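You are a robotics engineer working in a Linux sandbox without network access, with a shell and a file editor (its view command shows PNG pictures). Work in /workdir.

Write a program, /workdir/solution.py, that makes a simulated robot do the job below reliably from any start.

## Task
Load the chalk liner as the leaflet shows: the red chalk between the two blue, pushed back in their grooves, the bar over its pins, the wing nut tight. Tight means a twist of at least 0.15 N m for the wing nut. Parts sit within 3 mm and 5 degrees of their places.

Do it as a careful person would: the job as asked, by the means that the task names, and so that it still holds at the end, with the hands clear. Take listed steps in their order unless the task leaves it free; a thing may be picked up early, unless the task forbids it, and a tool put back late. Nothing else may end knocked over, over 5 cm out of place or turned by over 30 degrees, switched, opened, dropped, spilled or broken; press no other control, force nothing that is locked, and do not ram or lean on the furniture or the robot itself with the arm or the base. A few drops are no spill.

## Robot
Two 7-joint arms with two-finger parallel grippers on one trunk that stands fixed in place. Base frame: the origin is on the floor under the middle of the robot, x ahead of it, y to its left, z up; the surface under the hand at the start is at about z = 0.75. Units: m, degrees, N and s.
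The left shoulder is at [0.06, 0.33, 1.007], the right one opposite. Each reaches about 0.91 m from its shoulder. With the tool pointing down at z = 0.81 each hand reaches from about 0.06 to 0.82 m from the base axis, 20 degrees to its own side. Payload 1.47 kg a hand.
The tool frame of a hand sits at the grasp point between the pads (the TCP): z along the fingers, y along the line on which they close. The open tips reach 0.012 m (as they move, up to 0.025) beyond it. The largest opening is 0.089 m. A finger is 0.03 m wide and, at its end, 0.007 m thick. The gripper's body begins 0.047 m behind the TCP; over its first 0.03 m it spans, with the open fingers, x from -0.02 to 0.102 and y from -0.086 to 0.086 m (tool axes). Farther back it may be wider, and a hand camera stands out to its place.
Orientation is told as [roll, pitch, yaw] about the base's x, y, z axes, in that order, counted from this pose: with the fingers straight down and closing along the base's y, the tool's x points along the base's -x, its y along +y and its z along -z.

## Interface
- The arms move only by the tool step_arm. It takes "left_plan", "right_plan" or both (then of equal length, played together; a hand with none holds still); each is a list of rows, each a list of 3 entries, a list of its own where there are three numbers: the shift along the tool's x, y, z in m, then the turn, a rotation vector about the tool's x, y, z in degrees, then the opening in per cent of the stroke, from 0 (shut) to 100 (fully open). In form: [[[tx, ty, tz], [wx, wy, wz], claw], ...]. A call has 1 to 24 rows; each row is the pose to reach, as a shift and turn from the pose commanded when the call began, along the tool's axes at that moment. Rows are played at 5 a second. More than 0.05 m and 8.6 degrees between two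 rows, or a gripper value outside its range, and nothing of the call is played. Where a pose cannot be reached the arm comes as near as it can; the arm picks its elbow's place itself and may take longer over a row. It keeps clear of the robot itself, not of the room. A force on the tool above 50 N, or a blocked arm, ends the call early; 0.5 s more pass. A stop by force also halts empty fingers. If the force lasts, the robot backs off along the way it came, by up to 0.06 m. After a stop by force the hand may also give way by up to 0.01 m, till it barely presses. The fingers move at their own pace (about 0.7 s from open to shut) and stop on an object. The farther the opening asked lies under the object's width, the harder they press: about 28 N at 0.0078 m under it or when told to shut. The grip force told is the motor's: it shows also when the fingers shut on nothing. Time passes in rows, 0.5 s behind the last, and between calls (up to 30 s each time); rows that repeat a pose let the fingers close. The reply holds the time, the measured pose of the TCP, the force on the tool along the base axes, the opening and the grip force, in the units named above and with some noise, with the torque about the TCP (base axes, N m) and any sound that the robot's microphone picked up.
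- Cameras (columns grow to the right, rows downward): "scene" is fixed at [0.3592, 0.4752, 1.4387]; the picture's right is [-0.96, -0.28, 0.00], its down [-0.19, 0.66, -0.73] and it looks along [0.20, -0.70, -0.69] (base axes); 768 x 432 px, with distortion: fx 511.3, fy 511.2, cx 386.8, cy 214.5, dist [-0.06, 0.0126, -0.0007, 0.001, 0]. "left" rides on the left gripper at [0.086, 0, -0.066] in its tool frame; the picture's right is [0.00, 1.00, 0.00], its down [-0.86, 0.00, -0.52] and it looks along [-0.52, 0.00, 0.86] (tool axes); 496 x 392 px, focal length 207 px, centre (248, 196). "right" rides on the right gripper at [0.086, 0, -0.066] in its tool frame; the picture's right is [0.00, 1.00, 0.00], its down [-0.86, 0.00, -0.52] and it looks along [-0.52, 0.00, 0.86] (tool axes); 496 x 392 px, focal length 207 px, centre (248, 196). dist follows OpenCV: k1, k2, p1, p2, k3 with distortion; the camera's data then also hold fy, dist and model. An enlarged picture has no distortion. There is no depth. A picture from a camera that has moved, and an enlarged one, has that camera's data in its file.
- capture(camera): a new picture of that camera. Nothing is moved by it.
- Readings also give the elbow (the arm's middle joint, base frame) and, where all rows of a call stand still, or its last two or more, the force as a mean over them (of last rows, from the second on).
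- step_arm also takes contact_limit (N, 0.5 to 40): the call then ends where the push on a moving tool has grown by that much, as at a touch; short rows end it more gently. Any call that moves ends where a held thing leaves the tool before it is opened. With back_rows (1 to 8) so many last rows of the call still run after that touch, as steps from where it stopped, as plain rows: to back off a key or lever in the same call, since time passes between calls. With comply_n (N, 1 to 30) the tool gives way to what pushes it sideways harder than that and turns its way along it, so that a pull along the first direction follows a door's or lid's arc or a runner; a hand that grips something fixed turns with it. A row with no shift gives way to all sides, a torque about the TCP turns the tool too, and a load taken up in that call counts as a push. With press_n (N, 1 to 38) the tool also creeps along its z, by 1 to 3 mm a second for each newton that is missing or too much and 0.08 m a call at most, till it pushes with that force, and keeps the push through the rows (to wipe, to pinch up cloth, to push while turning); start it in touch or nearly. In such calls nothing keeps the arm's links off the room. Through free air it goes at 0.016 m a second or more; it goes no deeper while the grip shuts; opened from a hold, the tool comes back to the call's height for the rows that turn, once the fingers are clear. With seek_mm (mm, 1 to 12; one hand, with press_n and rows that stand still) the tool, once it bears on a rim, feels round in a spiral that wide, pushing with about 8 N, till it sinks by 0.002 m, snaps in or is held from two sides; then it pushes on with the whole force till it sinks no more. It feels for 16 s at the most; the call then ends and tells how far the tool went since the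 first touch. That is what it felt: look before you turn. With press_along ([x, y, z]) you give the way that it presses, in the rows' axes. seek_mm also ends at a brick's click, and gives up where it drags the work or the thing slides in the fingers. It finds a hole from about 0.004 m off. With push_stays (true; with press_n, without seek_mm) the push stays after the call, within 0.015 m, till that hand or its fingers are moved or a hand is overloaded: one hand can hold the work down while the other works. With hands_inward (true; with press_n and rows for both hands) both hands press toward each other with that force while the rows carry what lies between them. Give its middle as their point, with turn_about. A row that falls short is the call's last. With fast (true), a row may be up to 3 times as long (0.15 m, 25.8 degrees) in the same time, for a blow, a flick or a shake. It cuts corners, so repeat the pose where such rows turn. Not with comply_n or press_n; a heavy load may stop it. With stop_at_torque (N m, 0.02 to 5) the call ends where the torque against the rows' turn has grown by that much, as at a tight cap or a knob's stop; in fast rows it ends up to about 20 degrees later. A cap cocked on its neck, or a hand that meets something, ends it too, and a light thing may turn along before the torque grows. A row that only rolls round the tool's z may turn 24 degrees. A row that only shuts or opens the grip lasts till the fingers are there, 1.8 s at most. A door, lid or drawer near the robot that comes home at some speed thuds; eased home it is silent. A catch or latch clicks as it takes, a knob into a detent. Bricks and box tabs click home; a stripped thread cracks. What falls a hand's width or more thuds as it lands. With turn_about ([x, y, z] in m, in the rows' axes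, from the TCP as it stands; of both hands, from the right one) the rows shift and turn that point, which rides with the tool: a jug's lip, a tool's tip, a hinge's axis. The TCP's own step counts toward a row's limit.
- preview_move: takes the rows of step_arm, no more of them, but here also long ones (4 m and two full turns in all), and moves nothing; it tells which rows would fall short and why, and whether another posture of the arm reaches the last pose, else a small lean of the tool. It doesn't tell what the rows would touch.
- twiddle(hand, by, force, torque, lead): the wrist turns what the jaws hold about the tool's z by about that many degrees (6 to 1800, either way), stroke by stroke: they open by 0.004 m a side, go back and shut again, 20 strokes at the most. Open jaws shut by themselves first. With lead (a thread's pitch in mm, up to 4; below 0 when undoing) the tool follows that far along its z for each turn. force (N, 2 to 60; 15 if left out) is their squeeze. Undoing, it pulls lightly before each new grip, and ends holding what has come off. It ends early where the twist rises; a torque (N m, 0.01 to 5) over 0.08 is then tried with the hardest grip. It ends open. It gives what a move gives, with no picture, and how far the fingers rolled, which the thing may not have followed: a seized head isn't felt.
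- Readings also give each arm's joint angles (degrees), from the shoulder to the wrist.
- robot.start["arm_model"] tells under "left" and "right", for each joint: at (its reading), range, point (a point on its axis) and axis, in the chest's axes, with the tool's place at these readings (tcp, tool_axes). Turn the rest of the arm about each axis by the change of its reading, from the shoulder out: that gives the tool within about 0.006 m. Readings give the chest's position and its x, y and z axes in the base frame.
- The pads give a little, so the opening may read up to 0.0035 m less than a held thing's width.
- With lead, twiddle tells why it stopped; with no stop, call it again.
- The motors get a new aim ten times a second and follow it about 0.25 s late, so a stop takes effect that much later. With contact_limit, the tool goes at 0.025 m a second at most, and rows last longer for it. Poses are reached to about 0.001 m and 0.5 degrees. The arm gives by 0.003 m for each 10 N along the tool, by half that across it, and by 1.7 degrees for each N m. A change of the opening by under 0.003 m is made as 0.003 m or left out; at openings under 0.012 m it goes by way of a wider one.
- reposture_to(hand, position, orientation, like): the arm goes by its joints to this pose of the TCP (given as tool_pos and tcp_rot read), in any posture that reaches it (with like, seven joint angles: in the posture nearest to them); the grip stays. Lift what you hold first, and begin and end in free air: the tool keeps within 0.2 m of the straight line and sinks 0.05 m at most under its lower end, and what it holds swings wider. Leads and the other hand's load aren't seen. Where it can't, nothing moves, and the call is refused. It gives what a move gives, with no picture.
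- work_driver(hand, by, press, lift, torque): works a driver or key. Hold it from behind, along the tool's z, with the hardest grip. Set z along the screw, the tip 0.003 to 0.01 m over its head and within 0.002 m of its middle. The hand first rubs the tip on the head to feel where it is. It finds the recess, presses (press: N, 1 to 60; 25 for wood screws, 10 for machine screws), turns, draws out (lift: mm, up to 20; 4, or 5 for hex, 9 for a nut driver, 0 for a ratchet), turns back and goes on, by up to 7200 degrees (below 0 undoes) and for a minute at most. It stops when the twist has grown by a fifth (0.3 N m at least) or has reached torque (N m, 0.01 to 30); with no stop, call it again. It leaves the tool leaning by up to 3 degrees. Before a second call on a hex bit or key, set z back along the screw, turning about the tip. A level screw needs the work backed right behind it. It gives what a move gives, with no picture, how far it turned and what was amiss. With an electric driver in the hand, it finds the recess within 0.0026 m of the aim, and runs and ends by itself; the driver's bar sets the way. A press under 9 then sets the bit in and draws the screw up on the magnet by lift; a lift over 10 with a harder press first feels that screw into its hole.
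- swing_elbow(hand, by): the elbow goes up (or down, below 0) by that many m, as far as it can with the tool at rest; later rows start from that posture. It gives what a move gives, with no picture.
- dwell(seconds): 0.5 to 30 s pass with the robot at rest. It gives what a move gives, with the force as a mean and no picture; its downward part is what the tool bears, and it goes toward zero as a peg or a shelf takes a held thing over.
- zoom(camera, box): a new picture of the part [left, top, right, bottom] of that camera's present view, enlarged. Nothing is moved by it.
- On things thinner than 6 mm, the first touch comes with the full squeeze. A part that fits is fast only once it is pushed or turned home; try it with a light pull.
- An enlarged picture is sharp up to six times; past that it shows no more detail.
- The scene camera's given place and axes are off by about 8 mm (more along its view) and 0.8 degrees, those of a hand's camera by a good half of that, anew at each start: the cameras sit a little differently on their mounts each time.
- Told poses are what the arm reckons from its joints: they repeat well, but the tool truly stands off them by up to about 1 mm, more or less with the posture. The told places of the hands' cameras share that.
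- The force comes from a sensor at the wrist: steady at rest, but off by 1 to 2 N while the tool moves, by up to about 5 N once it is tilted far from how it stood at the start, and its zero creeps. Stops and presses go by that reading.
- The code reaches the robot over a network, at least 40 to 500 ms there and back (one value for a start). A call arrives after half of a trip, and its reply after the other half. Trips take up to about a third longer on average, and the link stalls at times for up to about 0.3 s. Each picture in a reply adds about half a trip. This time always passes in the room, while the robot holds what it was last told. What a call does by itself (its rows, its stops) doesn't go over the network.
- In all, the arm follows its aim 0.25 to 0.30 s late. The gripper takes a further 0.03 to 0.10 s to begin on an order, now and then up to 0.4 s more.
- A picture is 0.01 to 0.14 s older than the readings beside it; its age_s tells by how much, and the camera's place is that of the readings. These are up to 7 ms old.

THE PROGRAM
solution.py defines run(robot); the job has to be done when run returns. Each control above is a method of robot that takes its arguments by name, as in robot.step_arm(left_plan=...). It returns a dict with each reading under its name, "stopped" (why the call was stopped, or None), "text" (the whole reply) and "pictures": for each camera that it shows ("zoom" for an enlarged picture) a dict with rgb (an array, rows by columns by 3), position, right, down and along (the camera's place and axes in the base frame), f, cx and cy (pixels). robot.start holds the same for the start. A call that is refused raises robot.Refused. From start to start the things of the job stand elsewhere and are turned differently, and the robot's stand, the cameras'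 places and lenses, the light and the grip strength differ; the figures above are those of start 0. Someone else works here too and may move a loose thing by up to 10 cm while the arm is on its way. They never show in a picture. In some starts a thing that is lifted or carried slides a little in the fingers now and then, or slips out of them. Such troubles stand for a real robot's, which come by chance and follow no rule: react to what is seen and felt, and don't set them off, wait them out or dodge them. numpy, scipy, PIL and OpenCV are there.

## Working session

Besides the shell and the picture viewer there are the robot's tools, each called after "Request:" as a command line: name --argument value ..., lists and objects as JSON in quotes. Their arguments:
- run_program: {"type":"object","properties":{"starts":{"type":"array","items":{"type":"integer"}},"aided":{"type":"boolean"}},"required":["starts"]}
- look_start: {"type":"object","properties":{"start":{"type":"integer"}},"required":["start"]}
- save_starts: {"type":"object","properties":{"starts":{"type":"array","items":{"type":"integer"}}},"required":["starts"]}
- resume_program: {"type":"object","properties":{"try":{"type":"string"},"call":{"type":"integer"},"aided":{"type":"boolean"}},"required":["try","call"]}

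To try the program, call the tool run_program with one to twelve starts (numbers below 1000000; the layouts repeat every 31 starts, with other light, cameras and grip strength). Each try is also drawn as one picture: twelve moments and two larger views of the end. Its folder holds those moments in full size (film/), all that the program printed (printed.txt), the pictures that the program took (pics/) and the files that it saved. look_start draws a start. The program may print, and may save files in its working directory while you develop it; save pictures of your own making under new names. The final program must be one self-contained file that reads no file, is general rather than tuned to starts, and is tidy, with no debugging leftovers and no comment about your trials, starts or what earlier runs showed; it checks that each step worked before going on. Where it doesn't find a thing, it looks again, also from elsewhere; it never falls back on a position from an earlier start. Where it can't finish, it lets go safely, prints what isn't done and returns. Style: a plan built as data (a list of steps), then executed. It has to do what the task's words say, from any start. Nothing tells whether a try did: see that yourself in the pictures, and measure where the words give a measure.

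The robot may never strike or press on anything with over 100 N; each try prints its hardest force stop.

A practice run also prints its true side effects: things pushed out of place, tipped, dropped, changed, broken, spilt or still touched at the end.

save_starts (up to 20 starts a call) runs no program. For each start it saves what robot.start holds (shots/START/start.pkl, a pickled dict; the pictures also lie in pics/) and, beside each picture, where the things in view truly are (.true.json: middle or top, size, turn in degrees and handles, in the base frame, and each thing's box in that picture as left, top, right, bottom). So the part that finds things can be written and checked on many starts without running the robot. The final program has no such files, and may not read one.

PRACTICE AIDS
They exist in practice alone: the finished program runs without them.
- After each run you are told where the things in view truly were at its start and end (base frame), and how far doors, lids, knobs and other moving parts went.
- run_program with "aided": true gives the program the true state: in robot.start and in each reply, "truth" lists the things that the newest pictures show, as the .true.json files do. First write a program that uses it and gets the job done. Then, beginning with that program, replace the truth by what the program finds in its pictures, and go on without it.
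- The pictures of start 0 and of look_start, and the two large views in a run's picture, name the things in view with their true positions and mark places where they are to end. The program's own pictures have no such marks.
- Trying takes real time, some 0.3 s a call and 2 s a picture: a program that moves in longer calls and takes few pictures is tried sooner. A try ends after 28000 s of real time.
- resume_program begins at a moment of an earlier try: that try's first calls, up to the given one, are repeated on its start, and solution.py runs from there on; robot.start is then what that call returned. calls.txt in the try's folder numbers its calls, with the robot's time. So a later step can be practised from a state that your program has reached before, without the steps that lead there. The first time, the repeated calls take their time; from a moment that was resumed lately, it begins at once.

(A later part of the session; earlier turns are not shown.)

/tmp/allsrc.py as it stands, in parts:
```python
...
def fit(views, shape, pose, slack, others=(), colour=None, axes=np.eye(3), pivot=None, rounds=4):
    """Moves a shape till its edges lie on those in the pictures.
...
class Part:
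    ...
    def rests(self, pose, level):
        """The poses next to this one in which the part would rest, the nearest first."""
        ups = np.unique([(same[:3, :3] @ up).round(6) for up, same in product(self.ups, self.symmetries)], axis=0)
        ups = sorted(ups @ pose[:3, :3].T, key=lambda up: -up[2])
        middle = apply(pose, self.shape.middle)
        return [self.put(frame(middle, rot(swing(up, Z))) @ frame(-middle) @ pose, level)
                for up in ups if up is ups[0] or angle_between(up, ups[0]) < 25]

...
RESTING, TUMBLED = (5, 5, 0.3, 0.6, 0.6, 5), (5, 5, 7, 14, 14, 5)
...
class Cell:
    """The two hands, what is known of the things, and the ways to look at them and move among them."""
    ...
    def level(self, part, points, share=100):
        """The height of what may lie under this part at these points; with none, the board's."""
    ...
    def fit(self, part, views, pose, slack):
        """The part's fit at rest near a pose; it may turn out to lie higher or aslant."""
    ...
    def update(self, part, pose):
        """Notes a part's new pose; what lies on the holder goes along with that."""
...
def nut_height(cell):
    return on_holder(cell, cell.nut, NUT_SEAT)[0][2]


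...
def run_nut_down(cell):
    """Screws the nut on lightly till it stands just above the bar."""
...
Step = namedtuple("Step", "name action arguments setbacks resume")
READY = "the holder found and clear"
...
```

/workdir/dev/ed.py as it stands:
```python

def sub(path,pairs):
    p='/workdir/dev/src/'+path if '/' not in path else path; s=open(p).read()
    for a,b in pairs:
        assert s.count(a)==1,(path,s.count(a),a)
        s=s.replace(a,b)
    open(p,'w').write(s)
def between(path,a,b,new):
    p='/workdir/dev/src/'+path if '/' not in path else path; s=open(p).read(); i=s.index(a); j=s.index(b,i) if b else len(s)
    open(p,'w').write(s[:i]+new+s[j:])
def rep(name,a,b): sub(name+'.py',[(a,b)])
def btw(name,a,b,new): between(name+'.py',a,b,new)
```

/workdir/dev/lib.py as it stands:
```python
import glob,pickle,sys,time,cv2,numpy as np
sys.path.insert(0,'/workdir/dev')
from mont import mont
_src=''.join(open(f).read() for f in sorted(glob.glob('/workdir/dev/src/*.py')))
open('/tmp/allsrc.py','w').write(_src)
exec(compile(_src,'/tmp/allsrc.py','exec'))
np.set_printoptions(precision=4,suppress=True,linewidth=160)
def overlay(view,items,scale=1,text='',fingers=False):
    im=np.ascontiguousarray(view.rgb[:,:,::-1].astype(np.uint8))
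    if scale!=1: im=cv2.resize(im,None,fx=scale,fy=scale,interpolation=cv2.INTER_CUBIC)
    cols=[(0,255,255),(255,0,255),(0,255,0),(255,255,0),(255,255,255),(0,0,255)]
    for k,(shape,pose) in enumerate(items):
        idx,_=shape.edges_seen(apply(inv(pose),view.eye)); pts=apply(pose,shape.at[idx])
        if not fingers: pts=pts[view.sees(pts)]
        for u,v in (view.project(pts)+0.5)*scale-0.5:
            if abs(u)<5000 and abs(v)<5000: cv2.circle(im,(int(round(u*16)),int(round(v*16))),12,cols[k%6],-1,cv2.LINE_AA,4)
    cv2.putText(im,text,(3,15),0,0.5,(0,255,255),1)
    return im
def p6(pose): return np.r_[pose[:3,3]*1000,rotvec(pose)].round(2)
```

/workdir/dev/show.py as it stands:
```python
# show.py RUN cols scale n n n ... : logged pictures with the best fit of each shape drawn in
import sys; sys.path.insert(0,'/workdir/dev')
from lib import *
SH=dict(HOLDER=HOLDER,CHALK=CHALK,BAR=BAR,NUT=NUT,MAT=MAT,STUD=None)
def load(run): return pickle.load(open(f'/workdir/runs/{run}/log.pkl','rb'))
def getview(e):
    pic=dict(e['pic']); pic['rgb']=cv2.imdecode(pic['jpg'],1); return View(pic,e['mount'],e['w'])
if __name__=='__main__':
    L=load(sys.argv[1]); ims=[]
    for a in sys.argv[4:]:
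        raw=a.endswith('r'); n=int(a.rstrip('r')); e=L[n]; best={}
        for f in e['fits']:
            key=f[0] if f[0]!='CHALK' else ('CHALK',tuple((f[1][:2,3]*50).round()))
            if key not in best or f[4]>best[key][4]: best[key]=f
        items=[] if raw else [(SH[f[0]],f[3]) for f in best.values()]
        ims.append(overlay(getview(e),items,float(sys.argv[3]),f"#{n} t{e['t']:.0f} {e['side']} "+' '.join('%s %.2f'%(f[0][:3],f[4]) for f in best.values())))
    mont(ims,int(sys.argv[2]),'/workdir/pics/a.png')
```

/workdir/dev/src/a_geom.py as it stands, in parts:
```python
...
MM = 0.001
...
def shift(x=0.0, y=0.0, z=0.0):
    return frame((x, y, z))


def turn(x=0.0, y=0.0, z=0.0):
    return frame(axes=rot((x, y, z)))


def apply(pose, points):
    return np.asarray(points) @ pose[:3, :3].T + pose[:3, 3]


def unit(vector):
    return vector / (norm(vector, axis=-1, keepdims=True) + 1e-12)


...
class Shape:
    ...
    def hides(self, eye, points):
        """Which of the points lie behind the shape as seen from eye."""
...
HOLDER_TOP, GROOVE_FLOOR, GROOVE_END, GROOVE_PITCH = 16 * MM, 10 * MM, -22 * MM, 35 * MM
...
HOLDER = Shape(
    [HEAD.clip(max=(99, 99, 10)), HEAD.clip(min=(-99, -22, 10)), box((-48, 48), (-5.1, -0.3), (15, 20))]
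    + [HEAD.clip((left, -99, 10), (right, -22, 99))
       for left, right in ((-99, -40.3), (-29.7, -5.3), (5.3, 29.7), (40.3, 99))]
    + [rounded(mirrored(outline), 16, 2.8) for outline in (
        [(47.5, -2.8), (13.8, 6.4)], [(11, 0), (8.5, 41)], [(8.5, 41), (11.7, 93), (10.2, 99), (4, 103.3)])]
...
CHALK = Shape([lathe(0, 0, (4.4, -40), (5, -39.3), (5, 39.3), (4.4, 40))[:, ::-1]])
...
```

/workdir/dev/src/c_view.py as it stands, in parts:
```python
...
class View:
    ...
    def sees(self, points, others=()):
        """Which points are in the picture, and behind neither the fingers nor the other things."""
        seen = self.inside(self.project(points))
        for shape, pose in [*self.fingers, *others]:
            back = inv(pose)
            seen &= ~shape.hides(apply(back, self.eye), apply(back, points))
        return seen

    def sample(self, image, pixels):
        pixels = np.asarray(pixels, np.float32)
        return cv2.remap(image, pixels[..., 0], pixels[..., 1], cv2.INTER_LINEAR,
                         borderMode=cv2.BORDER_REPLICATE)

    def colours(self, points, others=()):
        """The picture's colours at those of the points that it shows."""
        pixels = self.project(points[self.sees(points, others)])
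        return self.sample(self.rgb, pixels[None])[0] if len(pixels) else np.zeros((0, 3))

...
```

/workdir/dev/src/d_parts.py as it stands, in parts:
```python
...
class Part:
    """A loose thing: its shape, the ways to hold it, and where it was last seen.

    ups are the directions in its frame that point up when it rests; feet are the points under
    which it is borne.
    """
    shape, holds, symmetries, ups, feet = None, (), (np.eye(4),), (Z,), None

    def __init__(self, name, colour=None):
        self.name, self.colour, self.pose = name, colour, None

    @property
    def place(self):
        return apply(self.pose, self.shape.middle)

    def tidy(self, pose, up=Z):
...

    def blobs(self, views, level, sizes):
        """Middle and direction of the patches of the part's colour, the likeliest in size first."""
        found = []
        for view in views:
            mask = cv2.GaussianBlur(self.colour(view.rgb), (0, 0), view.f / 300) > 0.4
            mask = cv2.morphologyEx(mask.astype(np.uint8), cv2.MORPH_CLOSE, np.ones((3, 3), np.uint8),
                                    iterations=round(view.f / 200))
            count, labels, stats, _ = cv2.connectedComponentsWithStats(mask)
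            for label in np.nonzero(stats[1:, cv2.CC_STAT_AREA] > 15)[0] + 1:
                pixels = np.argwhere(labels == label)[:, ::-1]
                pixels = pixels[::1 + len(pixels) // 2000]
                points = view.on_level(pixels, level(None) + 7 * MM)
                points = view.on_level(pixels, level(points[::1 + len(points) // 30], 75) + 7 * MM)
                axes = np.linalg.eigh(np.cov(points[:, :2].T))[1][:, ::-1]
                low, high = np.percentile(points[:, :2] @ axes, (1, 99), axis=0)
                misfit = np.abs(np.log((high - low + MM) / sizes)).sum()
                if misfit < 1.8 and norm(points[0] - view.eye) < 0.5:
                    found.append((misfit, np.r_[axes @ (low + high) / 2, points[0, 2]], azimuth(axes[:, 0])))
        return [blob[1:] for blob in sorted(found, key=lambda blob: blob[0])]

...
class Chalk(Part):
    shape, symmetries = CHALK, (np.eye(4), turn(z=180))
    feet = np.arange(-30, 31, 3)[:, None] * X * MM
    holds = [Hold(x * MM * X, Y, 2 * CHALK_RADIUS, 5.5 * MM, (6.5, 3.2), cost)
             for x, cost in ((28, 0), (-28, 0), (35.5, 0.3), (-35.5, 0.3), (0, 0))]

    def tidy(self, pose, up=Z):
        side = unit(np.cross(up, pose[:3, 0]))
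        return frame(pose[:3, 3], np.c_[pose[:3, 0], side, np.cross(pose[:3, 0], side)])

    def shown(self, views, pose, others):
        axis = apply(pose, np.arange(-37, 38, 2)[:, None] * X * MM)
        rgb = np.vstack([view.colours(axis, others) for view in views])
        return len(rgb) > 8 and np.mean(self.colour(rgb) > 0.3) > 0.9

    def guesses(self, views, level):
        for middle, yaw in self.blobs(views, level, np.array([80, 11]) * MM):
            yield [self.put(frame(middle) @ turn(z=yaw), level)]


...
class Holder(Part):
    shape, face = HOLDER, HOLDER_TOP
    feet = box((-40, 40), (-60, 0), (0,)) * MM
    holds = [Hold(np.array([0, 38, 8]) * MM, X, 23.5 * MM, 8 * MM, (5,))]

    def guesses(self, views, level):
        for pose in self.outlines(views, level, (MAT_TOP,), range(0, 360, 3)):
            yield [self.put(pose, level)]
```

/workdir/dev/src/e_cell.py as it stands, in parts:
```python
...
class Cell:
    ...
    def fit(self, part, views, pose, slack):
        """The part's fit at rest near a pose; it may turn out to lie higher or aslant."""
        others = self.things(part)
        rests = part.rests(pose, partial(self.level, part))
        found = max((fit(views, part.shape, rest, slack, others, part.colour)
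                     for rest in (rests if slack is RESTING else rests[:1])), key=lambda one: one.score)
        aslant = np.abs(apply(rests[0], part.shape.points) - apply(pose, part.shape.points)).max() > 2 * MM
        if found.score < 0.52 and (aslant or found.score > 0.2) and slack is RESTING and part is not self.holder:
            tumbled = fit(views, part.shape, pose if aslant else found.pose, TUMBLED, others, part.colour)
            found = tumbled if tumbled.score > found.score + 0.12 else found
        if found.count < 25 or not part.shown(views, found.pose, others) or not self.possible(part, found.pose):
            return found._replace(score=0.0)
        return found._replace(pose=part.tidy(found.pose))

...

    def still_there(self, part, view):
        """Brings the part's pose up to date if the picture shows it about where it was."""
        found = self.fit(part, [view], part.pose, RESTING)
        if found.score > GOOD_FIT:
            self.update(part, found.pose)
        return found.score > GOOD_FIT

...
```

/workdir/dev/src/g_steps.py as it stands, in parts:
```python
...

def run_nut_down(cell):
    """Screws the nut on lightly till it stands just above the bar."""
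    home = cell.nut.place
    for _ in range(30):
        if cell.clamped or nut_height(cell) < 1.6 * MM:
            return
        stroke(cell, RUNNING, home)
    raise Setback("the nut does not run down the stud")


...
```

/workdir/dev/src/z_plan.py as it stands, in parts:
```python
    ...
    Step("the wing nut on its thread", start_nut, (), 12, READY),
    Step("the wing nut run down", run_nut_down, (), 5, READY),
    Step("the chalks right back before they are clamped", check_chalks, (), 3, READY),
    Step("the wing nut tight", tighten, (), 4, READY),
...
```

```bash
cd /workdir; grep -v on_holder runs/033_start1/printed.txt | grep -B7 -A4 -E "no room beside|not back in its groove" | cut -c1-200 | head -90; echo ------; grep -v on_holder runs/033_start9/printed.txt | grep -B5 -A1 -E "no room beside" | cut -c1-200
```

```text
[ 243.8]   see holder #43 score 0.79 n 744 moved [-0.1 -0.2  0. ] at 624.6 -23.9 763.1 -0.1 0.3 0.7
[ 243.8]   see red chalk #43 True score 0.86 n 121 moved [-0.1 -0.1  0.1] at 625.6 -86.2 778.1 0.0 0.0 -89.1
done: the red chalk back in the middle groove
[ 243.8] == seat_chalk (0,)
[ 245.7]   confirm blue chalk #44 True best 0.90 666.6 -201.2 774.1 -15.1 5.8 137.4
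[ 245.7] pick blue chalk right cost 0.18 w 10.0 tool [ 691.4 -223.4  798.5] z [ 0.  0. -1.] x [-0.74  0.67  0.  ] held 33.3 0.0 24.4 178.9 -0.0 19.7 [-21.  38.  47.  92. -30.  64.  73.]
[ 253.7]   see blue chalk #45 True score 0.53 n 136 moved [ 0.1 -0.5  0.9] at 666.7 -201.7 774.9 -0.2 0.1 138.2
  setback: there is no room beside the blue chalk
[ 253.7] == make_safe ()
[ 255.5] == ready_holder ()
[ 257.2]   confirm holder #46 True best 0.80 624.1 -23.6 763.0 -0.1 -0.1 0.6
done: the holder found and clear
--
[ 260.8]   see holder #48 score 0.76 n 626 moved [-0.3  0.4  0.1] at 624.4 -24.0 763.0 -0.1 0.1 0.6
[ 260.8]   see red chalk #48 True score 0.82 n 130 moved [ 0.2  0.1 -0. ] at 625.5 -86.2 778.0 0.0 0.0 -89.2
done: the red chalk back in the middle groove
[ 260.8] == seat_chalk (0,)
[ 262.7]   confirm blue chalk #49 True best 0.61 667.4 -201.8 778.8 0.1 -0.0 135.5
[ 262.7] pick blue chalk right cost 0.00 w 10.0 tool [ 647.5 -182.2  797.1] z [ 0.  0. -1.] x [ 0.71 -0.7   0.  ] held 28.0 0.0 18.3 -0.0 179.9 0.0 [-36.  50.  64.  87. -47.  72. -46.]
[ 268.5]   see blue chalk #50 True score 0.89 n 130 moved [-1.1  1.4 -3.6] at 666.4 -200.5 775.2 -15.8 6.1 137.4
  setback: there is no room beside the blue chalk
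[ 268.5] == make_safe ()
[ 270.3] == ready_holder ()
[ 272.3]   confirm holder #51 True best 0.80 624.7 -23.1 762.9 -0.0 0.1 0.8
done: the holder found and clear
--
[ 902.0]   on_stud #185 True score 0.55 n 187 0.8 0.5 3.0 0.7 -0.3 28.4 h 2.18 holder 631.2 -30.2 763.4 -0.5 0.3 -2.9
[ 910.1]   spin 180 {'press_n': 12, 'stop_at_torque': 0.12} wrist -60 -> 108 moved [-0.3 -0.3 -0.4] z 827.9 F [-5.4  4.7 12.8] M [0.08 0.24 0.02] w 2.7
[ 911.5]     ease z 827.9 F [1.1 0.2 3.4] M [-0.05  0.1   0.01]
done: the wing nut run down
[ 913.6] == check_chalks ()
[ 916.9]   see holder #186 score 0.68 n 346 moved [ 1.4 -0.  -0.1] at 632.6 -31.1 763.3 -0.7 -0.3 -3.7
[ 916.9]   see blue chalk #186 True score 0.68 n 89 moved [-0.2 -8.4  4.8] at 593.3 -99.1 783.4 -2.6 2.8 86.9
  setback: the blue chalk is not back in its groove
[ 916.9] == make_safe ()
[ 916.9] == ready_holder ()
[ 918.4]   confirm holder #187 True best 0.68 632.9 -30.9 763.2 -0.2 -0.5 -3.5
[ 919.8]   see holder #188 score 0.72 n 323 moved [-0.6 -0.1 -0. ] at 632.3 -31.0 763.2 -0.3 -0.3 -3.5
------
done: a blue chalk back in the far groove
[ 135.7] == seat_chalk (1,)
[ 137.7]   confirm red chalk #17 True best 0.68 532.6 -283.7 779.1 0.0 -0.0 87.7
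[ 137.7] pick red chalk right cost 0.40 w 10.0 tool [ 533.8 -255.7  800.8] z [ 0.  0. -1.] x [-0.04 -1.    0.  ] held 28.0 0.0 21.6 0.0 180.0 -0.0 [-80.  24.  84. 128. -31.  54. -36.]
[ 144.0]   see red chalk #18 True score 0.84 n 137 moved [-3.5 -1.8 -3.9] at 529.1 -285.5 775.2 0.1 -0.1 87.8
  setback: there is no room beside the red chalk
[ 144.0] == make_safe ()
--
done: the red chalk back in the middle groove
[ 180.3] == seat_chalk (0,)
[ 182.4]   confirm blue chalk #29 True best 0.58 577.9 -285.7 779.1 -0.0 0.0 87.8
[ 182.4] pick blue chalk right cost 0.40 w 10.0 tool [ 578.9 -257.7  800.7] z [ 0.  0. -1.] x [-0.04 -1.    0.  ] held 28.0 0.0 21.6 0.0 -180.0 0.0 [-64.  29.  72. 118. -34.  57. -36.]
[ 189.0]   see blue chalk #30 True score 0.78 n 137 moved [-2.8  0.6 -4. ] at 575.1 -285.1 775.2 0.3 -0.3 87.8
  setback: there is no room beside the blue chalk
[ 189.0] == make_safe ()
```

```bash
cd /workdir; grep -A40 "916.9. == make_safe" runs/033_start1/printed.txt | cut -c1-170; python3 - <<'E'
import pickle,numpy as np
L=pickle.load(open('/workdir/runs/033_start1/log.pkl','rb'))
for n in (186,45,49):
  for f in L[n]['fits']: print(n,f[0],(f[1][:3,3]*1000).round(1),f[2],(f[3][:3,3]*1000).round(1),'%.2f'%f[4],f[5])
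E
python3 dev/show.py 033_start1 3 1 186 44 49
```

```text
[ 916.9] == make_safe ()
[ 916.9] == ready_holder ()
[ 918.4]   confirm holder #187 True best 0.68 632.9 -30.9 763.2 -0.2 -0.5 -3.5
[ 918.4]   on_holder wing nut [0.72 0.37 1.49] 28.5
[ 919.8]   see holder #188 score 0.72 n 323 moved [-0.6 -0.1 -0. ] at 632.3 -31.0 763.2 -0.3 -0.3 -3.5
[ 919.8]   on_holder wing nut [0.72 0.37 1.49] 28.5
[ 919.8]   on_stud #189 True score 0.54 n 214 0.1 -0.3 3.4 -0.7 0.9 -150.9 h 3.00 holder 632.3 -31.0 763.2 -0.3 -0.3 -3.5
[ 919.8]   on_holder bar [ 0.29 -0.12 -0.13] 0.3
[ 921.6]   see holder #190 score 0.70 n 353 moved [-0.  -0.3 -0. ] at 632.3 -31.3 763.1 -0.4 -0.3 -3.7
[ 921.6]   see bar #190 True score 0.79 n 219 moved [-0.4  0.2  0.5] at 630.6 -53.5 787.6 0.5 -0.1 -3.1
[ 921.6]   on_holder bar [-0.08  0.01  0.35] 1.1
done: the holder found and clear
[ 921.6] == seat_chalk (2,)
[ 921.6]   on_holder blue chalk [-0.11 -0.37  0.07] 0.2
[ 923.0]   see holder #191 score 0.69 n 340 moved [ 0.3 -0.   0.1] at 632.6 -31.3 763.2 -0.6 -0.3 -3.7
[ 923.0]   see blue chalk #191 True score 0.64 n 90 moved [-1.6 -9.4  4.7] at 661.7 -105.1 783.8 -0.6 -0.6 -92.1
[ 923.0]   on_holder blue chalk [-1.08 -9.93  4.68] 1.6
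[ 923.0]   on_holder blue chalk [-1.08 -9.93  4.68] 1.6
[ 925.7]   confirm blue chalk #192 True best 0.60 663.1 -105.9 778.2 -0.0 -0.0 -92.6
[ 925.7]   on_holder blue chalk [  0.36 -10.64  -0.95] 1.3
[ 927.2]   see holder #193 score 0.70 n 352 moved [-0.4  0.4 -0.1] at 632.2 -30.9 763.1 -0.4 0.5 -3.2
[ 927.2]   see blue chalk #193 True score 0.64 n 93 moved [ 0.1 -0.6  0.7] at 663.7 -105.9 778.2 -0.0 -0.0 -92.5
[ 927.2]   on_holder blue chalk [  0.46 -11.26  -0.22] 0.8
[ 927.2] push_back blue chalk 0.011256878502096557
[ 937.5]   reposture left [-19.7, -9.6, -3.5, 120.3, -0.6, 69.4, -112.8] -> [-112.0, 49.0, 112.4, 117.4, -44.2, 87.1, -77.0]
[ 949.7]   on_holder blue chalk [ 0. -0.  0.] 0.0
[ 951.9]   see holder #194 score 0.61 n 317 moved [-0.3  1.  -0.1] at 631.9 -29.9 763.0 -0.1 -0.1 -3.1
[ 951.9]   see blue chalk #194 True score 0.88 n 75 moved [ 0.5 -0.  -0.1] at 664.0 -93.7 778.0 -0.0 0.0 87.1
[ 951.9]   on_holder blue chalk [ 0.49  0.03 -0.13] 0.3
done: a blue chalk back in the far groove
[ 951.9] == seat_chalk (1,)
[ 951.9]   on_holder red chalk [ 0.18 -0.58 -0.37] 0.4
[ 953.6]   see holder #195 score 0.76 n 265 moved [-0.7  0.5 -0. ] at 631.2 -29.4 763.0 -0.1 0.2 -3.0
[ 953.6]   see red chalk #195 True score 0.70 n 78 moved [-0.3 -4.   0.3] at 627.8 -95.9 778.0 -0.0 -0.0 -93.6
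[ 953.6]   on_holder red chalk [ 0.06 -4.64 -0.11] 0.6
[ 953.6] push_back red chalk 0.004636946853257107
[ 964.4]   on_holder red chalk [-0. -0.  0.] 0.0
[ 967.0]   see holder #196 score 0.58 n 342 moved [-0.1  3.7  0.1] at 631.1 -25.7 763.1 -0.3 -0.0 -2.6
[ 967.0]   see red chalk #196 True score 0.68 n 77 moved [-0.2 -4.2 -0.3] at 628.1 -91.8 778.1 -0.0 0.0 87.6
[ 967.0]   on_holder red chalk [ 0.02 -4.22 -0.34] 0.3
[ 967.0] push_back red chalk 0.004224208907911628
186 HOLDER [631.4 -30.9 762.9] (5, 5, 0.3, 0.6, 0.6, 5) [632.6 -31.1 763.3] 0.68 346
186 CHALK [593.5 -90.7 778.3] (5, 5, 0.3, 0.6, 0.6, 5) [592.8 -94.6 778.3] 0.43 72
186 CHALK [592.8 -94.6 778.3] (5, 5, 7, 14, 14, 5) [593.3 -99.1 783.4] 0.68 89
45 CHALK [ 666.6 -201.2  774.9] (5, 5, 0.3, 0.6, 0.6, 5) [ 666.7 -201.7  774.9] 0.53 136
49 CHALK [ 666.7 -201.7  778.9] (5, 5, 0.3, 0.6, 0.6, 5) [ 667.4 -201.8  778.8] 0.61 126
```

View /workdir/pics/a.png

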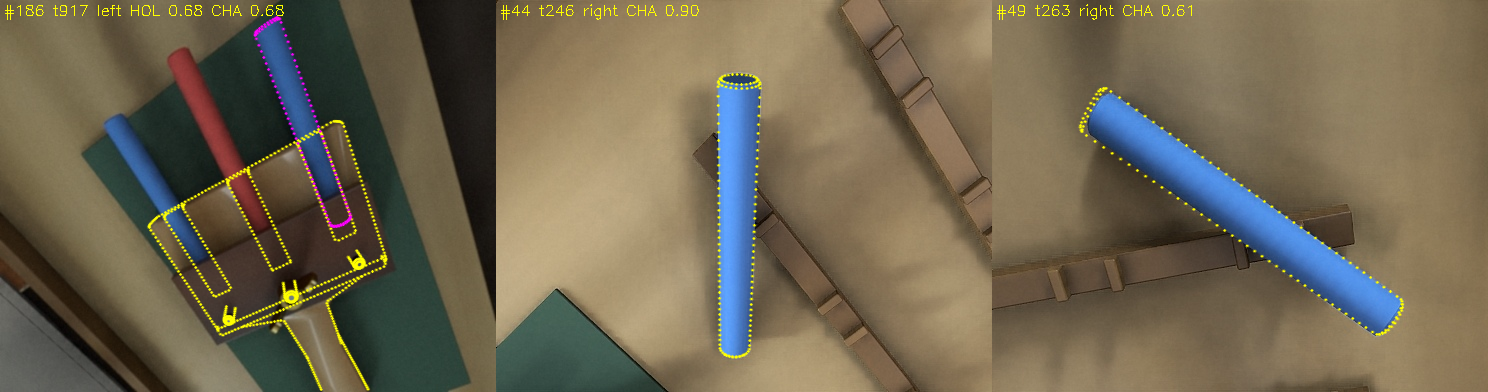

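```bash
cd /workdir; grep -E "==|spin [0-9]|push_back|setback|on_stud|see (red|blue) chalk" runs/033_start1/printed.txt | awk -F'[][]' '$2+0>690 || /setback/' | cut -c1-175 | tail -105 | head -95
```

```text
  setback: the right hand was stopped: stopped in row 12 (right hand): the held thing left the tool; the commanded pose is now the measured one
  setback: the right hand was stopped: stopped in row 10 (right hand): the held thing left the tool; the commanded pose is now the measured one
  setback: there is no room beside the blue chalk
  setback: there is no room beside the blue chalk
  setback: the wing nut has rolled
  setback: the left hand was stopped: stopped in row 6 (left hand): the held thing left the tool; the commanded pose is now the measured one
  setback: the left hand was stopped: stopped in row 1 (left hand): the held thing left the tool; the commanded pose is now the measured one
  setback: the wing nut is no longer where it was
  setback: the right hand was stopped: stopped in row 2 (right hand): the held thing left the tool; the commanded pose is now the measured one
[ 750.5]   spin 50 {'press_n': 4, 'stop_at_torque': 0.12} wrist -118 -> -70 moved [ 0.4 -0.3 -0.1] z 833.5 F [-1.   0.3  3.4] M [0.05 0.09 0.02] w 2.7
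[ 759.4]   on_stud #165 True score 0.55 n 187 0.9 0.4 7.5 0.2 0.6 -159.2 h 6.67 holder 625.6 -26.1 763.5 -0.6 0.5 -0.0
[ 759.4] == run_nut_down ()
[ 760.9]   spin 0 {} wrist -70 -> -70 moved [ 0.   0.  -0.1] z 833.8 F [ 0.2 -0.1  0. ] M [0.01 0.02 0.  ] w 50.4
[ 761.8]   on_stud #167 True score 0.56 n 188 0.9 0.3 7.6 0.1 0.3 -159.0 h 6.70 holder 625.6 -26.1 763.5 -0.6 0.4 -0.0
[ 770.2]   spin 180 {'press_n': 12, 'stop_at_torque': 0.12} wrist -71 -> 104 moved [ 1.5  0.  -0.5] z 832.9 F [-0.4  2.6 10.5] M [-0.07  0.22  0.03] w 2.7
[ 779.0]   on_stud #169 True score 0.55 n 145 0.9 0.4 7.1 0.6 0.0 21.8 h 6.31 holder 624.5 -26.2 763.5 -0.7 0.4 -0.1
[ 786.4]   spin 180 {'press_n': 12, 'stop_at_torque': 0.12} wrist -69 -> 105 moved [ 0.3 -0.1 -0.4] z 832.6 F [-2.6  2.3 12.5] M [0.01 0.23 0.02] w 2.7
[ 793.6]   on_stud #171 True score 0.55 n 188 0.8 0.3 6.6 0.5 0.6 -157.7 h 5.78 holder 625.6 -26.8 763.4 -0.6 0.4 -0.5
[ 801.7]   spin 180 {'press_n': 12, 'stop_at_torque': 0.12} wrist -66 -> 106 moved [ 1.1 -0.3 -0.5] z 831.9 F [-2.6  2.4 10.5] M [0.03 0.07 0.01] w 2.7
[ 808.8]   on_stud #173 True score 0.55 n 187 0.6 0.2 5.8 0.6 0.1 23.5 h 5.22 holder 626.5 -26.9 763.4 -0.4 0.4 -1.0
[ 817.4]   spin 180 {'press_n': 12, 'stop_at_torque': 0.12} wrist -65 -> 106 moved [ 1.4  0.1 -0.5] z 830.9 F [-2.8  3.9 13. ] M [0.03 0.23 0.02] w 2.7
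[ 824.5]   on_stud #175 True score 0.56 n 187 0.3 0.4 5.0 -0.4 0.9 -155.3 h 4.63 holder 627.1 -28.2 763.4 -0.5 0.4 -1.3
[ 832.5]   spin 180 {'press_n': 12, 'stop_at_torque': 0.12} wrist -65 -> 106 moved [ 0.  -0.2 -0.7] z 830.1 F [-3.4  2.6 11.8] M [0.03 0.24 0.02] w 2.7
[ 839.5]   on_stud #177 True score 0.54 n 189 0.9 0.4 4.9 0.3 -0.2 25.7 h 4.00 holder 628.3 -29.1 763.4 -0.5 0.3 -1.5
[ 846.9]   spin 180 {'press_n': 12, 'stop_at_torque': 0.12} wrist -63 -> 106 moved [-0.2 -0.6 -0.6] z 829.8 F [-3.8  3.  12.5] M [0.08 0.16 0.03] w 2.7
[ 855.3]   on_stud #179 True score 0.53 n 186 1.1 -0.1 4.5 0.1 0.9 -154.2 h 3.70 holder 628.1 -28.7 763.6 -0.8 0.2 -1.5
[ 863.6]   spin 180 {'press_n': 12, 'stop_at_torque': 0.12} wrist -62 -> 107 moved [ 1.1 -0.6 -0.4] z 829.7 F [-3.8  4.2 12.1] M [0.09 0.23 0.03] w 2.7
[ 870.8]   on_stud #181 True score 0.53 n 187 1.1 0.4 4.3 0.1 -0.2 26.2 h 3.30 holder 629.4 -29.1 763.4 -0.5 0.4 -2.1
[ 878.8]   spin 180 {'press_n': 12, 'stop_at_torque': 0.12} wrist -61 -> 108 moved [ 1.8 -0.2 -0.5] z 829.1 F [-2.1  2.9 10.5] M [0.02 0.12 0.02] w 2.7
[ 885.9]   on_stud #183 True score 0.54 n 187 0.8 0.5 3.5 0.2 0.9 -153.2 h 2.61 holder 630.2 -30.1 763.4 -0.5 0.3 -2.5
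[ 894.9]   spin 180 {'press_n': 12, 'stop_at_torque': 0.12} wrist -61 -> 108 moved [ 1.7  0.  -0.5] z 827.9 F [-2.   3.3 11.4] M [0.01 0.17 0.01] w 2.7
[ 902.0]   on_stud #185 True score 0.55 n 187 0.8 0.5 3.0 0.7 -0.3 28.4 h 2.18 holder 631.2 -30.2 763.4 -0.5 0.3 -2.9
[ 910.1]   spin 180 {'press_n': 12, 'stop_at_torque': 0.12} wrist -60 -> 108 moved [-0.3 -0.3 -0.4] z 827.9 F [-5.4  4.7 12.8] M [0.08 0.24 0.02] w 2.7
[ 913.6] == check_chalks ()
[ 916.9]   see blue chalk #186 True score 0.68 n 89 moved [-0.2 -8.4  4.8] at 593.3 -99.1 783.4 -2.6 2.8 86.9
  setback: the blue chalk is not back in its groove
[ 916.9] == make_safe ()
[ 916.9] == ready_holder ()
[ 919.8]   on_stud #189 True score 0.54 n 214 0.1 -0.3 3.4 -0.7 0.9 -150.9 h 3.00 holder 632.3 -31.0 763.2 -0.3 -0.3 -3.5
[ 921.6] == seat_chalk (2,)
[ 923.0]   see blue chalk #191 True score 0.64 n 90 moved [-1.6 -9.4  4.7] at 661.7 -105.1 783.8 -0.6 -0.6 -92.1
[ 927.2]   see blue chalk #193 True score 0.64 n 93 moved [ 0.1 -0.6  0.7] at 663.7 -105.9 778.2 -0.0 -0.0 -92.5
[ 927.2] push_back blue chalk 0.011256878502096557
[ 951.9]   see blue chalk #194 True score 0.88 n 75 moved [ 0.5 -0.  -0.1] at 664.0 -93.7 778.0 -0.0 0.0 87.1
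[ 951.9] == seat_chalk (1,)
[ 953.6]   see red chalk #195 True score 0.70 n 78 moved [-0.3 -4.   0.3] at 627.8 -95.9 778.0 -0.0 -0.0 -93.6
[ 953.6] push_back red chalk 0.004636946853257107
[ 967.0]   see red chalk #196 True score 0.68 n 77 moved [-0.2 -4.2 -0.3] at 628.1 -91.8 778.1 -0.0 0.0 87.6
[ 967.0] push_back red chalk 0.004224208907911628
[ 976.7]   see red chalk #197 True score 0.72 n 80 moved [-0.3 -3.6  0.2] at 627.8 -96.5 778.1 -0.0 0.0 86.8
[ 976.7] push_back red chalk 0.007883370000209763
[ 987.9]   see red chalk #199 True score 0.86 n 92 moved [-0.1 -5.  -0.1] at 627.0 -105.0 778.1 0.0 -0.0 85.9
[ 987.9] push_back red chalk 0.016548232927907372
[1001.7]   see red chalk #200 True score 0.88 n 74 moved [-0.2  0.1 -0.2] at 628.3 -88.1 778.0 0.0 -0.0 86.8
[1001.7] == seat_chalk (0,)
[1003.4]   see blue chalk #201 True score 0.85 n 84 moved [-0.6 -0.  -4.8] at 592.5 -95.1 778.0 -0.0 0.0 87.4
[1003.4] push_back blue chalk 0.00874590920003257
[1016.4]   see blue chalk #202 True score 0.85 n 75 moved [-0.5 -0.5 -0.2] at 592.2 -86.0 778.0 -0.0 0.0 87.3
[1016.4] == seat_bar ()
[1018.2] == check_chalks ()
[1020.0]   see blue chalk #204 True score 0.91 n 66 moved [0.2 0.3 0. ] at 592.8 -85.4 778.0 -0.0 0.0 87.0
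[1021.7]   see red chalk #205 True score 0.79 n 80 moved [-0.1 -0.1 -0.1] at 627.8 -87.6 778.0 0.0 -0.1 86.4
[1023.4]   see blue chalk #206 True score 0.87 n 69 moved [-0.1 -0.4  0.3] at 663.5 -89.5 778.3 -0.0 0.0 86.9
[1023.4] == start_nut ()
[1025.0]   on_stud #208 True score 0.57 n 201 0.7 -0.8 2.3 -0.4 -0.4 -150.9 h 0.50 holder 631.5 -25.1 763.0 -0.0 0.1 -3.1
[1025.0] == run_nut_down ()
[1025.0] == check_chalks ()
[1027.2]   see blue chalk #209 True score 0.73 n 79 moved [-0.5 -0.1 -0.1] at 592.7 -85.7 778.0 -0.0 0.0 87.9
[1029.1]   see red chalk #210 True score 0.82 n 83 moved [ 0.  -0.   0.1] at 628.1 -87.6 777.9 0.0 -0.0 86.5
[1030.8]   see blue chalk #211 True score 0.80 n 84 moved [ 0.1  0.2 -0.3] at 664.0 -90.1 777.8 -0.0 0.0 86.9
[1030.8] == tighten ()
[1035.1]   on_stud #213 True score 0.58 n 176 0.2 0.2 1.4 -0.3 1.3 -151.3 h 1.16 holder 631.3 -25.8 763.1 0.0 0.2 -3.3
[1038.3]   on_stud #215 True score 0.57 n 188 0.5 0.5 2.0 -0.1 0.8 -151.1 h 1.38 holder 631.7 -26.0 763.2 -0.1 0.3 -3.2
[1047.5]   spin 119 {'press_n': 28, 'stop_at_torque': 0.3} wrist 31 -> 145 moved [-0.3 -0.7 -0.6] z 825.5 F [-11.5 -11.   28.5] M [-0.24  0.29  0.05] w 2.7
[1055.9]   on_stud #217 True score 0.65 n 186 -0.1 1.7 2.0 0.8 -0.9 90.3 h 0.55 holder 632.8 -25.9 762.8 -0.0 0.0 -3.1
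[1065.9]   spin 180 {'press_n': 28, 'stop_at_torque': 0.3} wrist -30 -> 140 moved [ 1.1  1.8 -1.2] z 824.8 F [-8.2 -4.5 27. ] M [-0.15  0.22  0.03] w 2.7
[1074.7]   on_stud #219 True score 0.65 n 187 -0.0 1.4 1.5 -0.1 0.1 -89.4 h 0.36 holder 633.3 -25.6 762.8 -0.0 0.0 -2.8
[1082.6]   spin 180 {'press_n': 28, 'stop_at_torque': 0.3} wrist -33 -> 10 moved [-0.3  0.3 -0.1] z 825.1 F [-0.5 -1.   1.5] M [0.1  0.03 0.01] w 3.3
[1085.7]   spin 0 {} wrist 10 -> 10 moved [ 0.   0.  -0.2] z 829.2 F [-0.2 -0.5 -0.5] M [ 0.1  -0.05  0.02] w 50.4
[1086.6]   on_stud #221 True score 0.66 n 187 1.3 0.3 1.3 0.0 0.1 -135.1 h 0.29 holder 633.8 -24.2 763.0 0.1 0.2 -2.1
[1093.5]   spin 141 {'press_n': 28, 'stop_at_torque': 0.3} wrist 9 -> 24 moved [ 0.   0.4 -0.1] z 825.1 F [-1.7 -2.8  3.2] M [ 0.1  -0.01 -0.03] w 2.7
[1095.8] == check_all ()
[1098.4]   see blue chalk #222 True score 0.91 n 66 moved [0.7 0.  0.1] at 599.1 -85.5 777.9 -0.0 0.0 89.7
[1100.1]   see red chalk #223 True score 0.83 n 74 moved [ 0.3 -0.1  0.1] at 634.3 -85.4 777.9 0.1 -0.1 89.3
[1101.4]   see blue chalk #224 True score 0.84 n 82 moved [-0.3 -0.3  0.2] at 669.5 -85.6 778.0 -0.0 0.0 89.8
[1104.8]   on_stud #227 True score 0.58 n 214 0.5 -0.0 1.3 1.3 -0.0 -152.6 h 0.57 holder 634.7 -22.7 762.8 0.1 0.1 -0.3
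[1104.8] == hands_clear ()
```

```bash
cd /workdir; awk -F'[][]' '$2+0>926 && $2+0<1017' runs/033_start1/printed.txt | grep -v "on_holder" | cut -c1-230; awk '$2+0>951 && $2+0<1003' runs/033_start1/calls.txt | tr '\n' ';'; python3 dev/show.py 033_start1 3 1 195 196 197 198 199 200
```

```text
[ 927.2]   see holder #193 score 0.70 n 352 moved [-0.4  0.4 -0.1] at 632.2 -30.9 763.1 -0.4 0.5 -3.2
[ 927.2]   see blue chalk #193 True score 0.64 n 93 moved [ 0.1 -0.6  0.7] at 663.7 -105.9 778.2 -0.0 -0.0 -92.5
[ 927.2] push_back blue chalk 0.011256878502096557
[ 937.5]   reposture left [-19.7, -9.6, -3.5, 120.3, -0.6, 69.4, -112.8] -> [-112.0, 49.0, 112.4, 117.4, -44.2, 87.1, -77.0]
[ 951.9]   see holder #194 score 0.61 n 317 moved [-0.3  1.  -0.1] at 631.9 -29.9 763.0 -0.1 -0.1 -3.1
[ 951.9]   see blue chalk #194 True score 0.88 n 75 moved [ 0.5 -0.  -0.1] at 664.0 -93.7 778.0 -0.0 0.0 87.1
[ 951.9] == seat_chalk (1,)
[ 953.6]   see holder #195 score 0.76 n 265 moved [-0.7  0.5 -0. ] at 631.2 -29.4 763.0 -0.1 0.2 -3.0
[ 953.6]   see red chalk #195 True score 0.70 n 78 moved [-0.3 -4.   0.3] at 627.8 -95.9 778.0 -0.0 -0.0 -93.6
[ 953.6] push_back red chalk 0.004636946853257107
[ 967.0]   see holder #196 score 0.58 n 342 moved [-0.1  3.7  0.1] at 631.1 -25.7 763.1 -0.3 -0.0 -2.6
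[ 967.0]   see red chalk #196 True score 0.68 n 77 moved [-0.2 -4.2 -0.3] at 628.1 -91.8 778.1 -0.0 0.0 87.6
[ 967.0] push_back red chalk 0.004224208907911628
[ 973.1] STOP right stopped in row 11 (right hand): the force on the tool changed by as much as was asked; the commanded pose now  at [ 625.1 -154.7  800.5] F [ 0.1 -0.8  1.9] M [0.1  0.   0.02]
[ 976.7]   see holder #197 score 0.79 n 278 moved [-0.1 -1.1 -0.1] at 631.0 -26.8 763.1 -0.1 0.2 -2.6
[ 976.7]   see red chalk #197 True score 0.72 n 80 moved [-0.3 -3.6  0.2] at 627.8 -96.5 778.1 -0.0 0.0 86.8
[ 976.7] push_back red chalk 0.007883370000209763
[ 982.3] STOP right stopped in row 10 (right hand): the force on the tool changed by as much as was asked; the commanded pose now  at [ 625.6 -160.3  804. ] F [ 0.2 -1.4  1.9] M [0.12 0.04 0.01]
[ 986.2]   confirm red chalk #198 True best 0.68 626.9 -100.1 778.0 0.0 -0.0 85.9
[ 987.9]   see holder #199 score 0.81 n 300 moved [0.1 0.2 0. ] at 631.1 -26.6 763.1 -0.2 0.4 -2.5
[ 987.9]   see red chalk #199 True score 0.86 n 92 moved [-0.1 -5.  -0.1] at 627.0 -105.0 778.1 0.0 -0.0 85.9
[ 987.9] push_back red chalk 0.016548232927907372
[1001.7]   see holder #200 score 0.70 n 295 moved [ 0.4  0.3 -0. ] at 631.4 -26.3 763.1 -0.2 -0.1 -2.8
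[1001.7]   see red chalk #200 True score 0.88 n 74 moved [-0.2  0.1 -0.2] at 628.3 -88.1 778.0 0.0 -0.0 86.8
[1001.7] == seat_chalk (0,)
[1003.4]   see holder #201 score 0.78 n 270 moved [-0.3  0.2 -0. ] at 631.2 -26.1 763.0 -0.1 0.2 -2.7
[1003.4]   see blue chalk #201 True score 0.85 n 84 moved [-0.6 -0.  -4.8] at 592.5 -95.1 778.0 -0.0 0.0 87.4
[1003.4] push_back blue chalk 0.00874590920003257
[1016.4]   see holder #202 score 0.71 n 296 moved [-0.2  0.6  0. ] at 631.0 -25.6 763.0 -0.1 0.2 -3.1
[1016.4]   see blue chalk #202 True score 0.85 n 75 moved [-0.5 -0.5 -0.2] at 592.2 -86.0 778.0 -0.0 0.0 87.3
[1016.4] == seat_bar ()
676 951.9 s step_arm;677 952.0 s zoom;678 953.6 s step_arm;679 953.8 s zoom;680 955.5 s step_arm;681 956.4 s step_arm;682 959.3 s step_arm;683 961.6 s step_arm;684 962.5 s step_arm;685 963.4 s step_arm;686 964.4 s step_arm;687 965.3 s step_arm;688 967.0 s step_arm;689 967.2 s zoom;690 968.9 s step_arm;691 969.8 s step_arm;692 973.1 s step_arm;693 974.2 s step_arm;694 975.1 s step_arm;695 976.7 s step_arm;696 976.9 s zoom;697 978.5 s step_arm;698 979.5 s step_arm;699 982.3 s step_arm;700 983.2 s step_arm;701 984.8 s step_arm;702 986.2 s step_arm;703 986.4 s zoom;704 987.9 s step_arm;705 988.0 s zoom;706 990.1 s step_arm;707 991.0 s step_arm;708 993.7 s step_arm;709 997.2 s step_arm;710 998.2 s step_arm;711 999.3 s step_arm;712 1000.3 s step_arm;713 1001.7 s step_arm;714 1001.8 s zoom;
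```

View /workdir/pics/a.png

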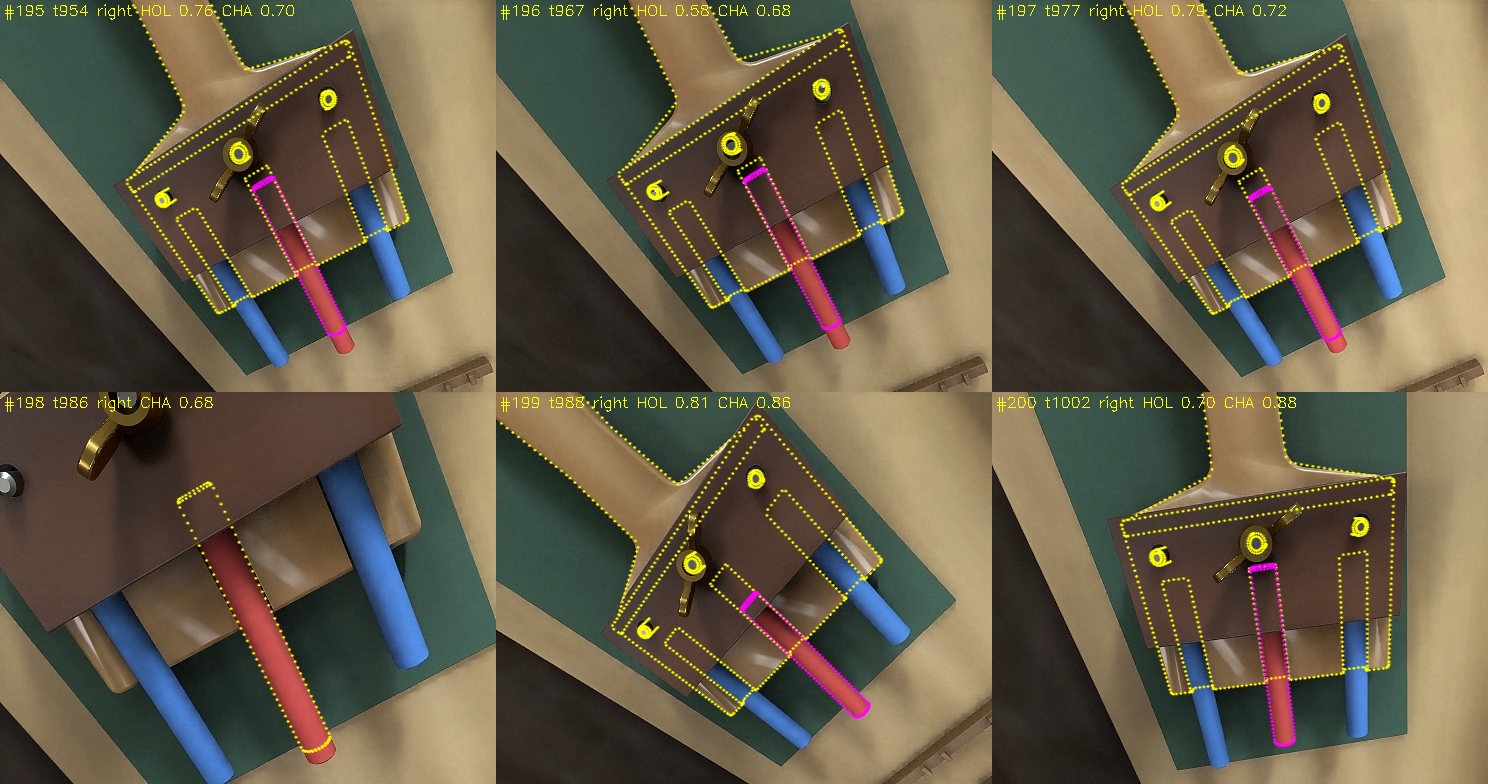

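```bash
cd /workdir; cat > /tmp/e4.py <<'E'
import sys; sys.path.insert(0,'/workdir/dev')
from ed import *
rep('d_parts','''    ups are the directions in its frame that point up when it rests; feet are the points under
    which it is borne.
    """
    shape, holds, symmetries, ups, feet = None, (), (np.eye(4),), (Z,), None
''','''    ups are the directions in its frame that point up when it rests; feet are the points under
    which it is borne; a fit that scores under doubtful may mean that it does not lie level.
    """
    shape, holds, symmetries, ups, feet, doubtful = None, (), (np.eye(4),), (Z,), None, 0.52
''')
rep('d_parts','''    def blobs(self''','''    def slide(self, views, pose, others):
        """How far the part lies along its x from this pose, where its edges alone would not tell."""
        return 0.0

    def blobs(self''')
rep('d_parts','''    shape, symmetries = CHALK, (np.eye(4), turn(z=180))
''','''    shape, symmetries, doubtful = CHALK, (np.eye(4), turn(z=180)), 0.7
''')
rep('d_parts','''    def guesses(self, views, level):
        for middle, yaw in self.blobs''','''    def slide(self, views, pose, others):
        """The long sides match wherever along them it lies, so this goes by where its colour ends."""
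        line, slides = apply(pose, np.arange(-70, 71)[:, None] * X * MM), np.arange(-26, 27) * MM
        misses = 0.2 * np.abs(slides) / MM
        for view in views:
            seen = line[view.sees(line, others)]
            coloured = self.colour(view.colours(seen)) > 0.3
            behind, eye = apply(inv(pose), seen + 12 * MM * unit(seen - view.eye)), apply(inv(pose), view.eye)
            misses += [(CHALK.hides(eye - X * slide, behind - X * slide) != coloured).sum() for slide in slides]
        return slides[misses.argmin()] if misses.min() < 10 * len(views) else 0.0

    def guesses(self, views, level):
        for middle, yaw in self.blobs''')
rep('d_parts','''    shape, face = HOLDER, HOLDER_TOP
''','''    shape, face, doubtful = HOLDER, HOLDER_TOP, 0.0
''')
btw('e_cell','''        aslant = np.abs(''','''        if found.count < 25''','''        slide = part.slide(views, found.pose, others)
        if abs(slide) > 2 * MM:
            found = fit(views, part.shape, found.pose @ shift(slide), slack, others, part.colour)
        aslant = np.abs(apply(rests[0], part.shape.points) - apply(pose, part.shape.points)).max() > 2 * MM
        if found.score < part.doubtful and (aslant or found.score > 0.2) and slack is RESTING:
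            tumbled = fit(views, part.shape, pose if aslant else found.pose, TUMBLED, others, part.colour)
            found = tumbled if tumbled.score > found.score + 0.12 else found
''')
btw('e_cell','''        found = []
        for group in islice''','''    def still_there''','''        found = []
        for group in islice(groups, 5):
            slack, used = RESTING, views
            if len(group) > 2:
                place = apply(group[0], part.shape.middle)
                slack, used = (*RESTING[:5], 16), [max(views, key=lambda view: view.detail(place))]
            found.append(max((self.fit(part, used, pose, slack) for pose in group), key=lambda one: one.score))
            if found[-1].score > part.doubtful > 0:
                break
        return sorted(found, key=lambda one: -one.score)

''')
rep('c_view','''    def sample(self''','''    def detail(self, point):
        """Pixels to the metre at a point; none where it is not seen."""
        return self.sees(point[None])[0] * self.f / norm(point - self.eye)

    def sample(self''')
rep('g_steps','''def run_nut_down(cell):
    """Screws the nut on lightly till it stands just above the bar."""''','''def run_nut_down(cell, height):
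    """Screws the nut on lightly till it stands so high above the bar."""''')
rep('g_steps','nut_height(cell) < 1.6 * MM:','nut_height(cell) < height:')
rep('z_plan','''    Step("the wing nut run down", run_nut_down, (), 5, READY),
''','''    Step("the wing nut run half way down", run_nut_down, (4.2 * MM,), 5, READY),
    Step("the loose chalks not crept out", check_chalks, (), 3, READY),
    Step("the wing nut run down", run_nut_down, (1.6 * MM,), 5, READY),
''')
E
python3 /tmp/e4.py; cd dev; cat > t_sl.py <<'E'
from show import *
class R: pass
def cell_for(run,e,L):
    s=int(run.split('start')[1]); r=R(); r.start=pickle.load(open(f'/workdir/shots/{s%31}/start.pkl','rb')); cell=Cell(r); cell.board=e['board']
    for p,q in zip(cell.parts,e['parts']): p.pose=q
    for f in e['fits']:
        if f[0]=='HOLDER' and f[4]>0.45: cell.update(cell.holder,f[3])
    return cell
if __name__=='__main__':
  for run in sys.argv[2:]:
    L=load(run); n_=0; t0=time.time()
    for n,e in enumerate(L):
        fs=[f for f in e['fits'] if f[0]=='CHALK' and f[2]==RESTING]
        if not fs or e['pic']['f']<220 or n<8: continue
        cell=cell_for(run,e,L); part=min((c for c in cell.chalks if c.pose is not None),key=lambda c:norm(c.pose[:2,3]-fs[0][1][:2,3]))
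        old=max([f for f in e['fits'] if f[0]=='CHALK'],key=lambda f:f[4]); v=getview(e); f=cell.fit(part,[v],part.pose,RESTING); n_+=1
        d=(f.pose-old[3])[:3,3]*1000
        if norm(d)>float(sys.argv[1]): print(run,n,part.name,'old %.2f new %.2f'%(old[4],f.score),'diff',d.round(1),'at',(f.pose[:3,3]*1000).round(1))
    print(run,n_,'fits',round(time.time()-t0),'s',flush=True)
E
python3 t_sl.py 0.8 033_start1 033_start9 & python3 t_sl.py 0.8 033_start17 030_start28 033_start16; wait
```

```text
033_start1 39 blue chalk old 0.63 new 0.00 diff [-31.2 -41.5  -4. ] at [ 625.9 -234.4  774.9]
033_start1 47 blue chalk old 0.71 new 0.92 diff [-0.8  1.4  2. ] at [659.9 -85.  779.9]
033_start1 49 blue chalk old 0.61 new 0.85 diff [-0.9 -0.  -3.7] at [ 666.5 -201.8  775.1]
033_start1 55 blue chalk old 0.53 new 0.82 diff [ 0.3 -0.1 -3.5] at [ 666.8 -201.5  775.4]
033_start1 186 blue chalk old 0.68 new 0.57 diff [-0.9 -1.1 -5.1] at [ 592.4 -100.2  778.3]
033_start1 191 blue chalk old 0.64 new 0.62 diff [ 2.7 -1.2 -5.6] at [ 664.4 -106.3  778.2]
033_start1 195 red chalk old 0.70 new 0.88 diff [ -0.8 -12.6  -0. ] at [ 627.  -108.5  778. ]
033_start1 196 red chalk old 0.68 new 0.83 diff [ -0.6 -14.   -0. ] at [ 627.5 -105.8  778.1]
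033_start1 197 red chalk old 0.72 new 0.88 diff [-0.5 -9.1 -0. ] at [ 627.3 -105.6  778. ]
033_start1 198 red chalk old 0.68 new 0.82 diff [-0.4 -5.1 -0. ] at [ 626.5 -105.2  778. ]
033_start1 89 fits 6 s
033_start17 16 blue chalk old 0.70 new 0.84 diff [-0.6  1.9  3.2] at [661.3 -84.6 781.9]
033_start17 29 blue chalk old 0.27 new 0.00 diff [-39.    6.9   7.6] at [ 625.7 -235.2  775.3]
033_start17 94 fits 6 s
033_start9 17 red chalk old 0.68 new 0.85 diff [-0.6 -2.2 -4. ] at [ 532.  -286.   775.1]
033_start9 29 blue chalk old 0.58 new 0.81 diff [-0.7 -0.  -5.6] at [ 577.2 -285.7  773.6]
033_start9 32 fits 2 s
030_start28 9 blue chalk old 0.79 new 0.72 diff [ 0.1 -0.   1.5] at [ 720.4 -336.5  774.9]
030_start28 34 blue chalk old 0.66 new 0.74 diff [0.1 0.7 1.8] at [ 638.9 -186.   780.3]
030_start28 133 blue chalk old 0.70 new 0.86 diff [ 1.5 -3.8 -4. ] at [ 750.9 -172.9  774.1]
030_start28 35 fits 2 s
033_start16 16 blue chalk old 0.71 new 0.90 diff [-0.3  0.3  1.9] at [660.1 -36.7 780.4]
033_start16 34 blue chalk old 0.72 new 0.91 diff [0.6 1.8 2.8] at [589.5 -33.6 781.4]
033_start16 27 fits 1 s
```

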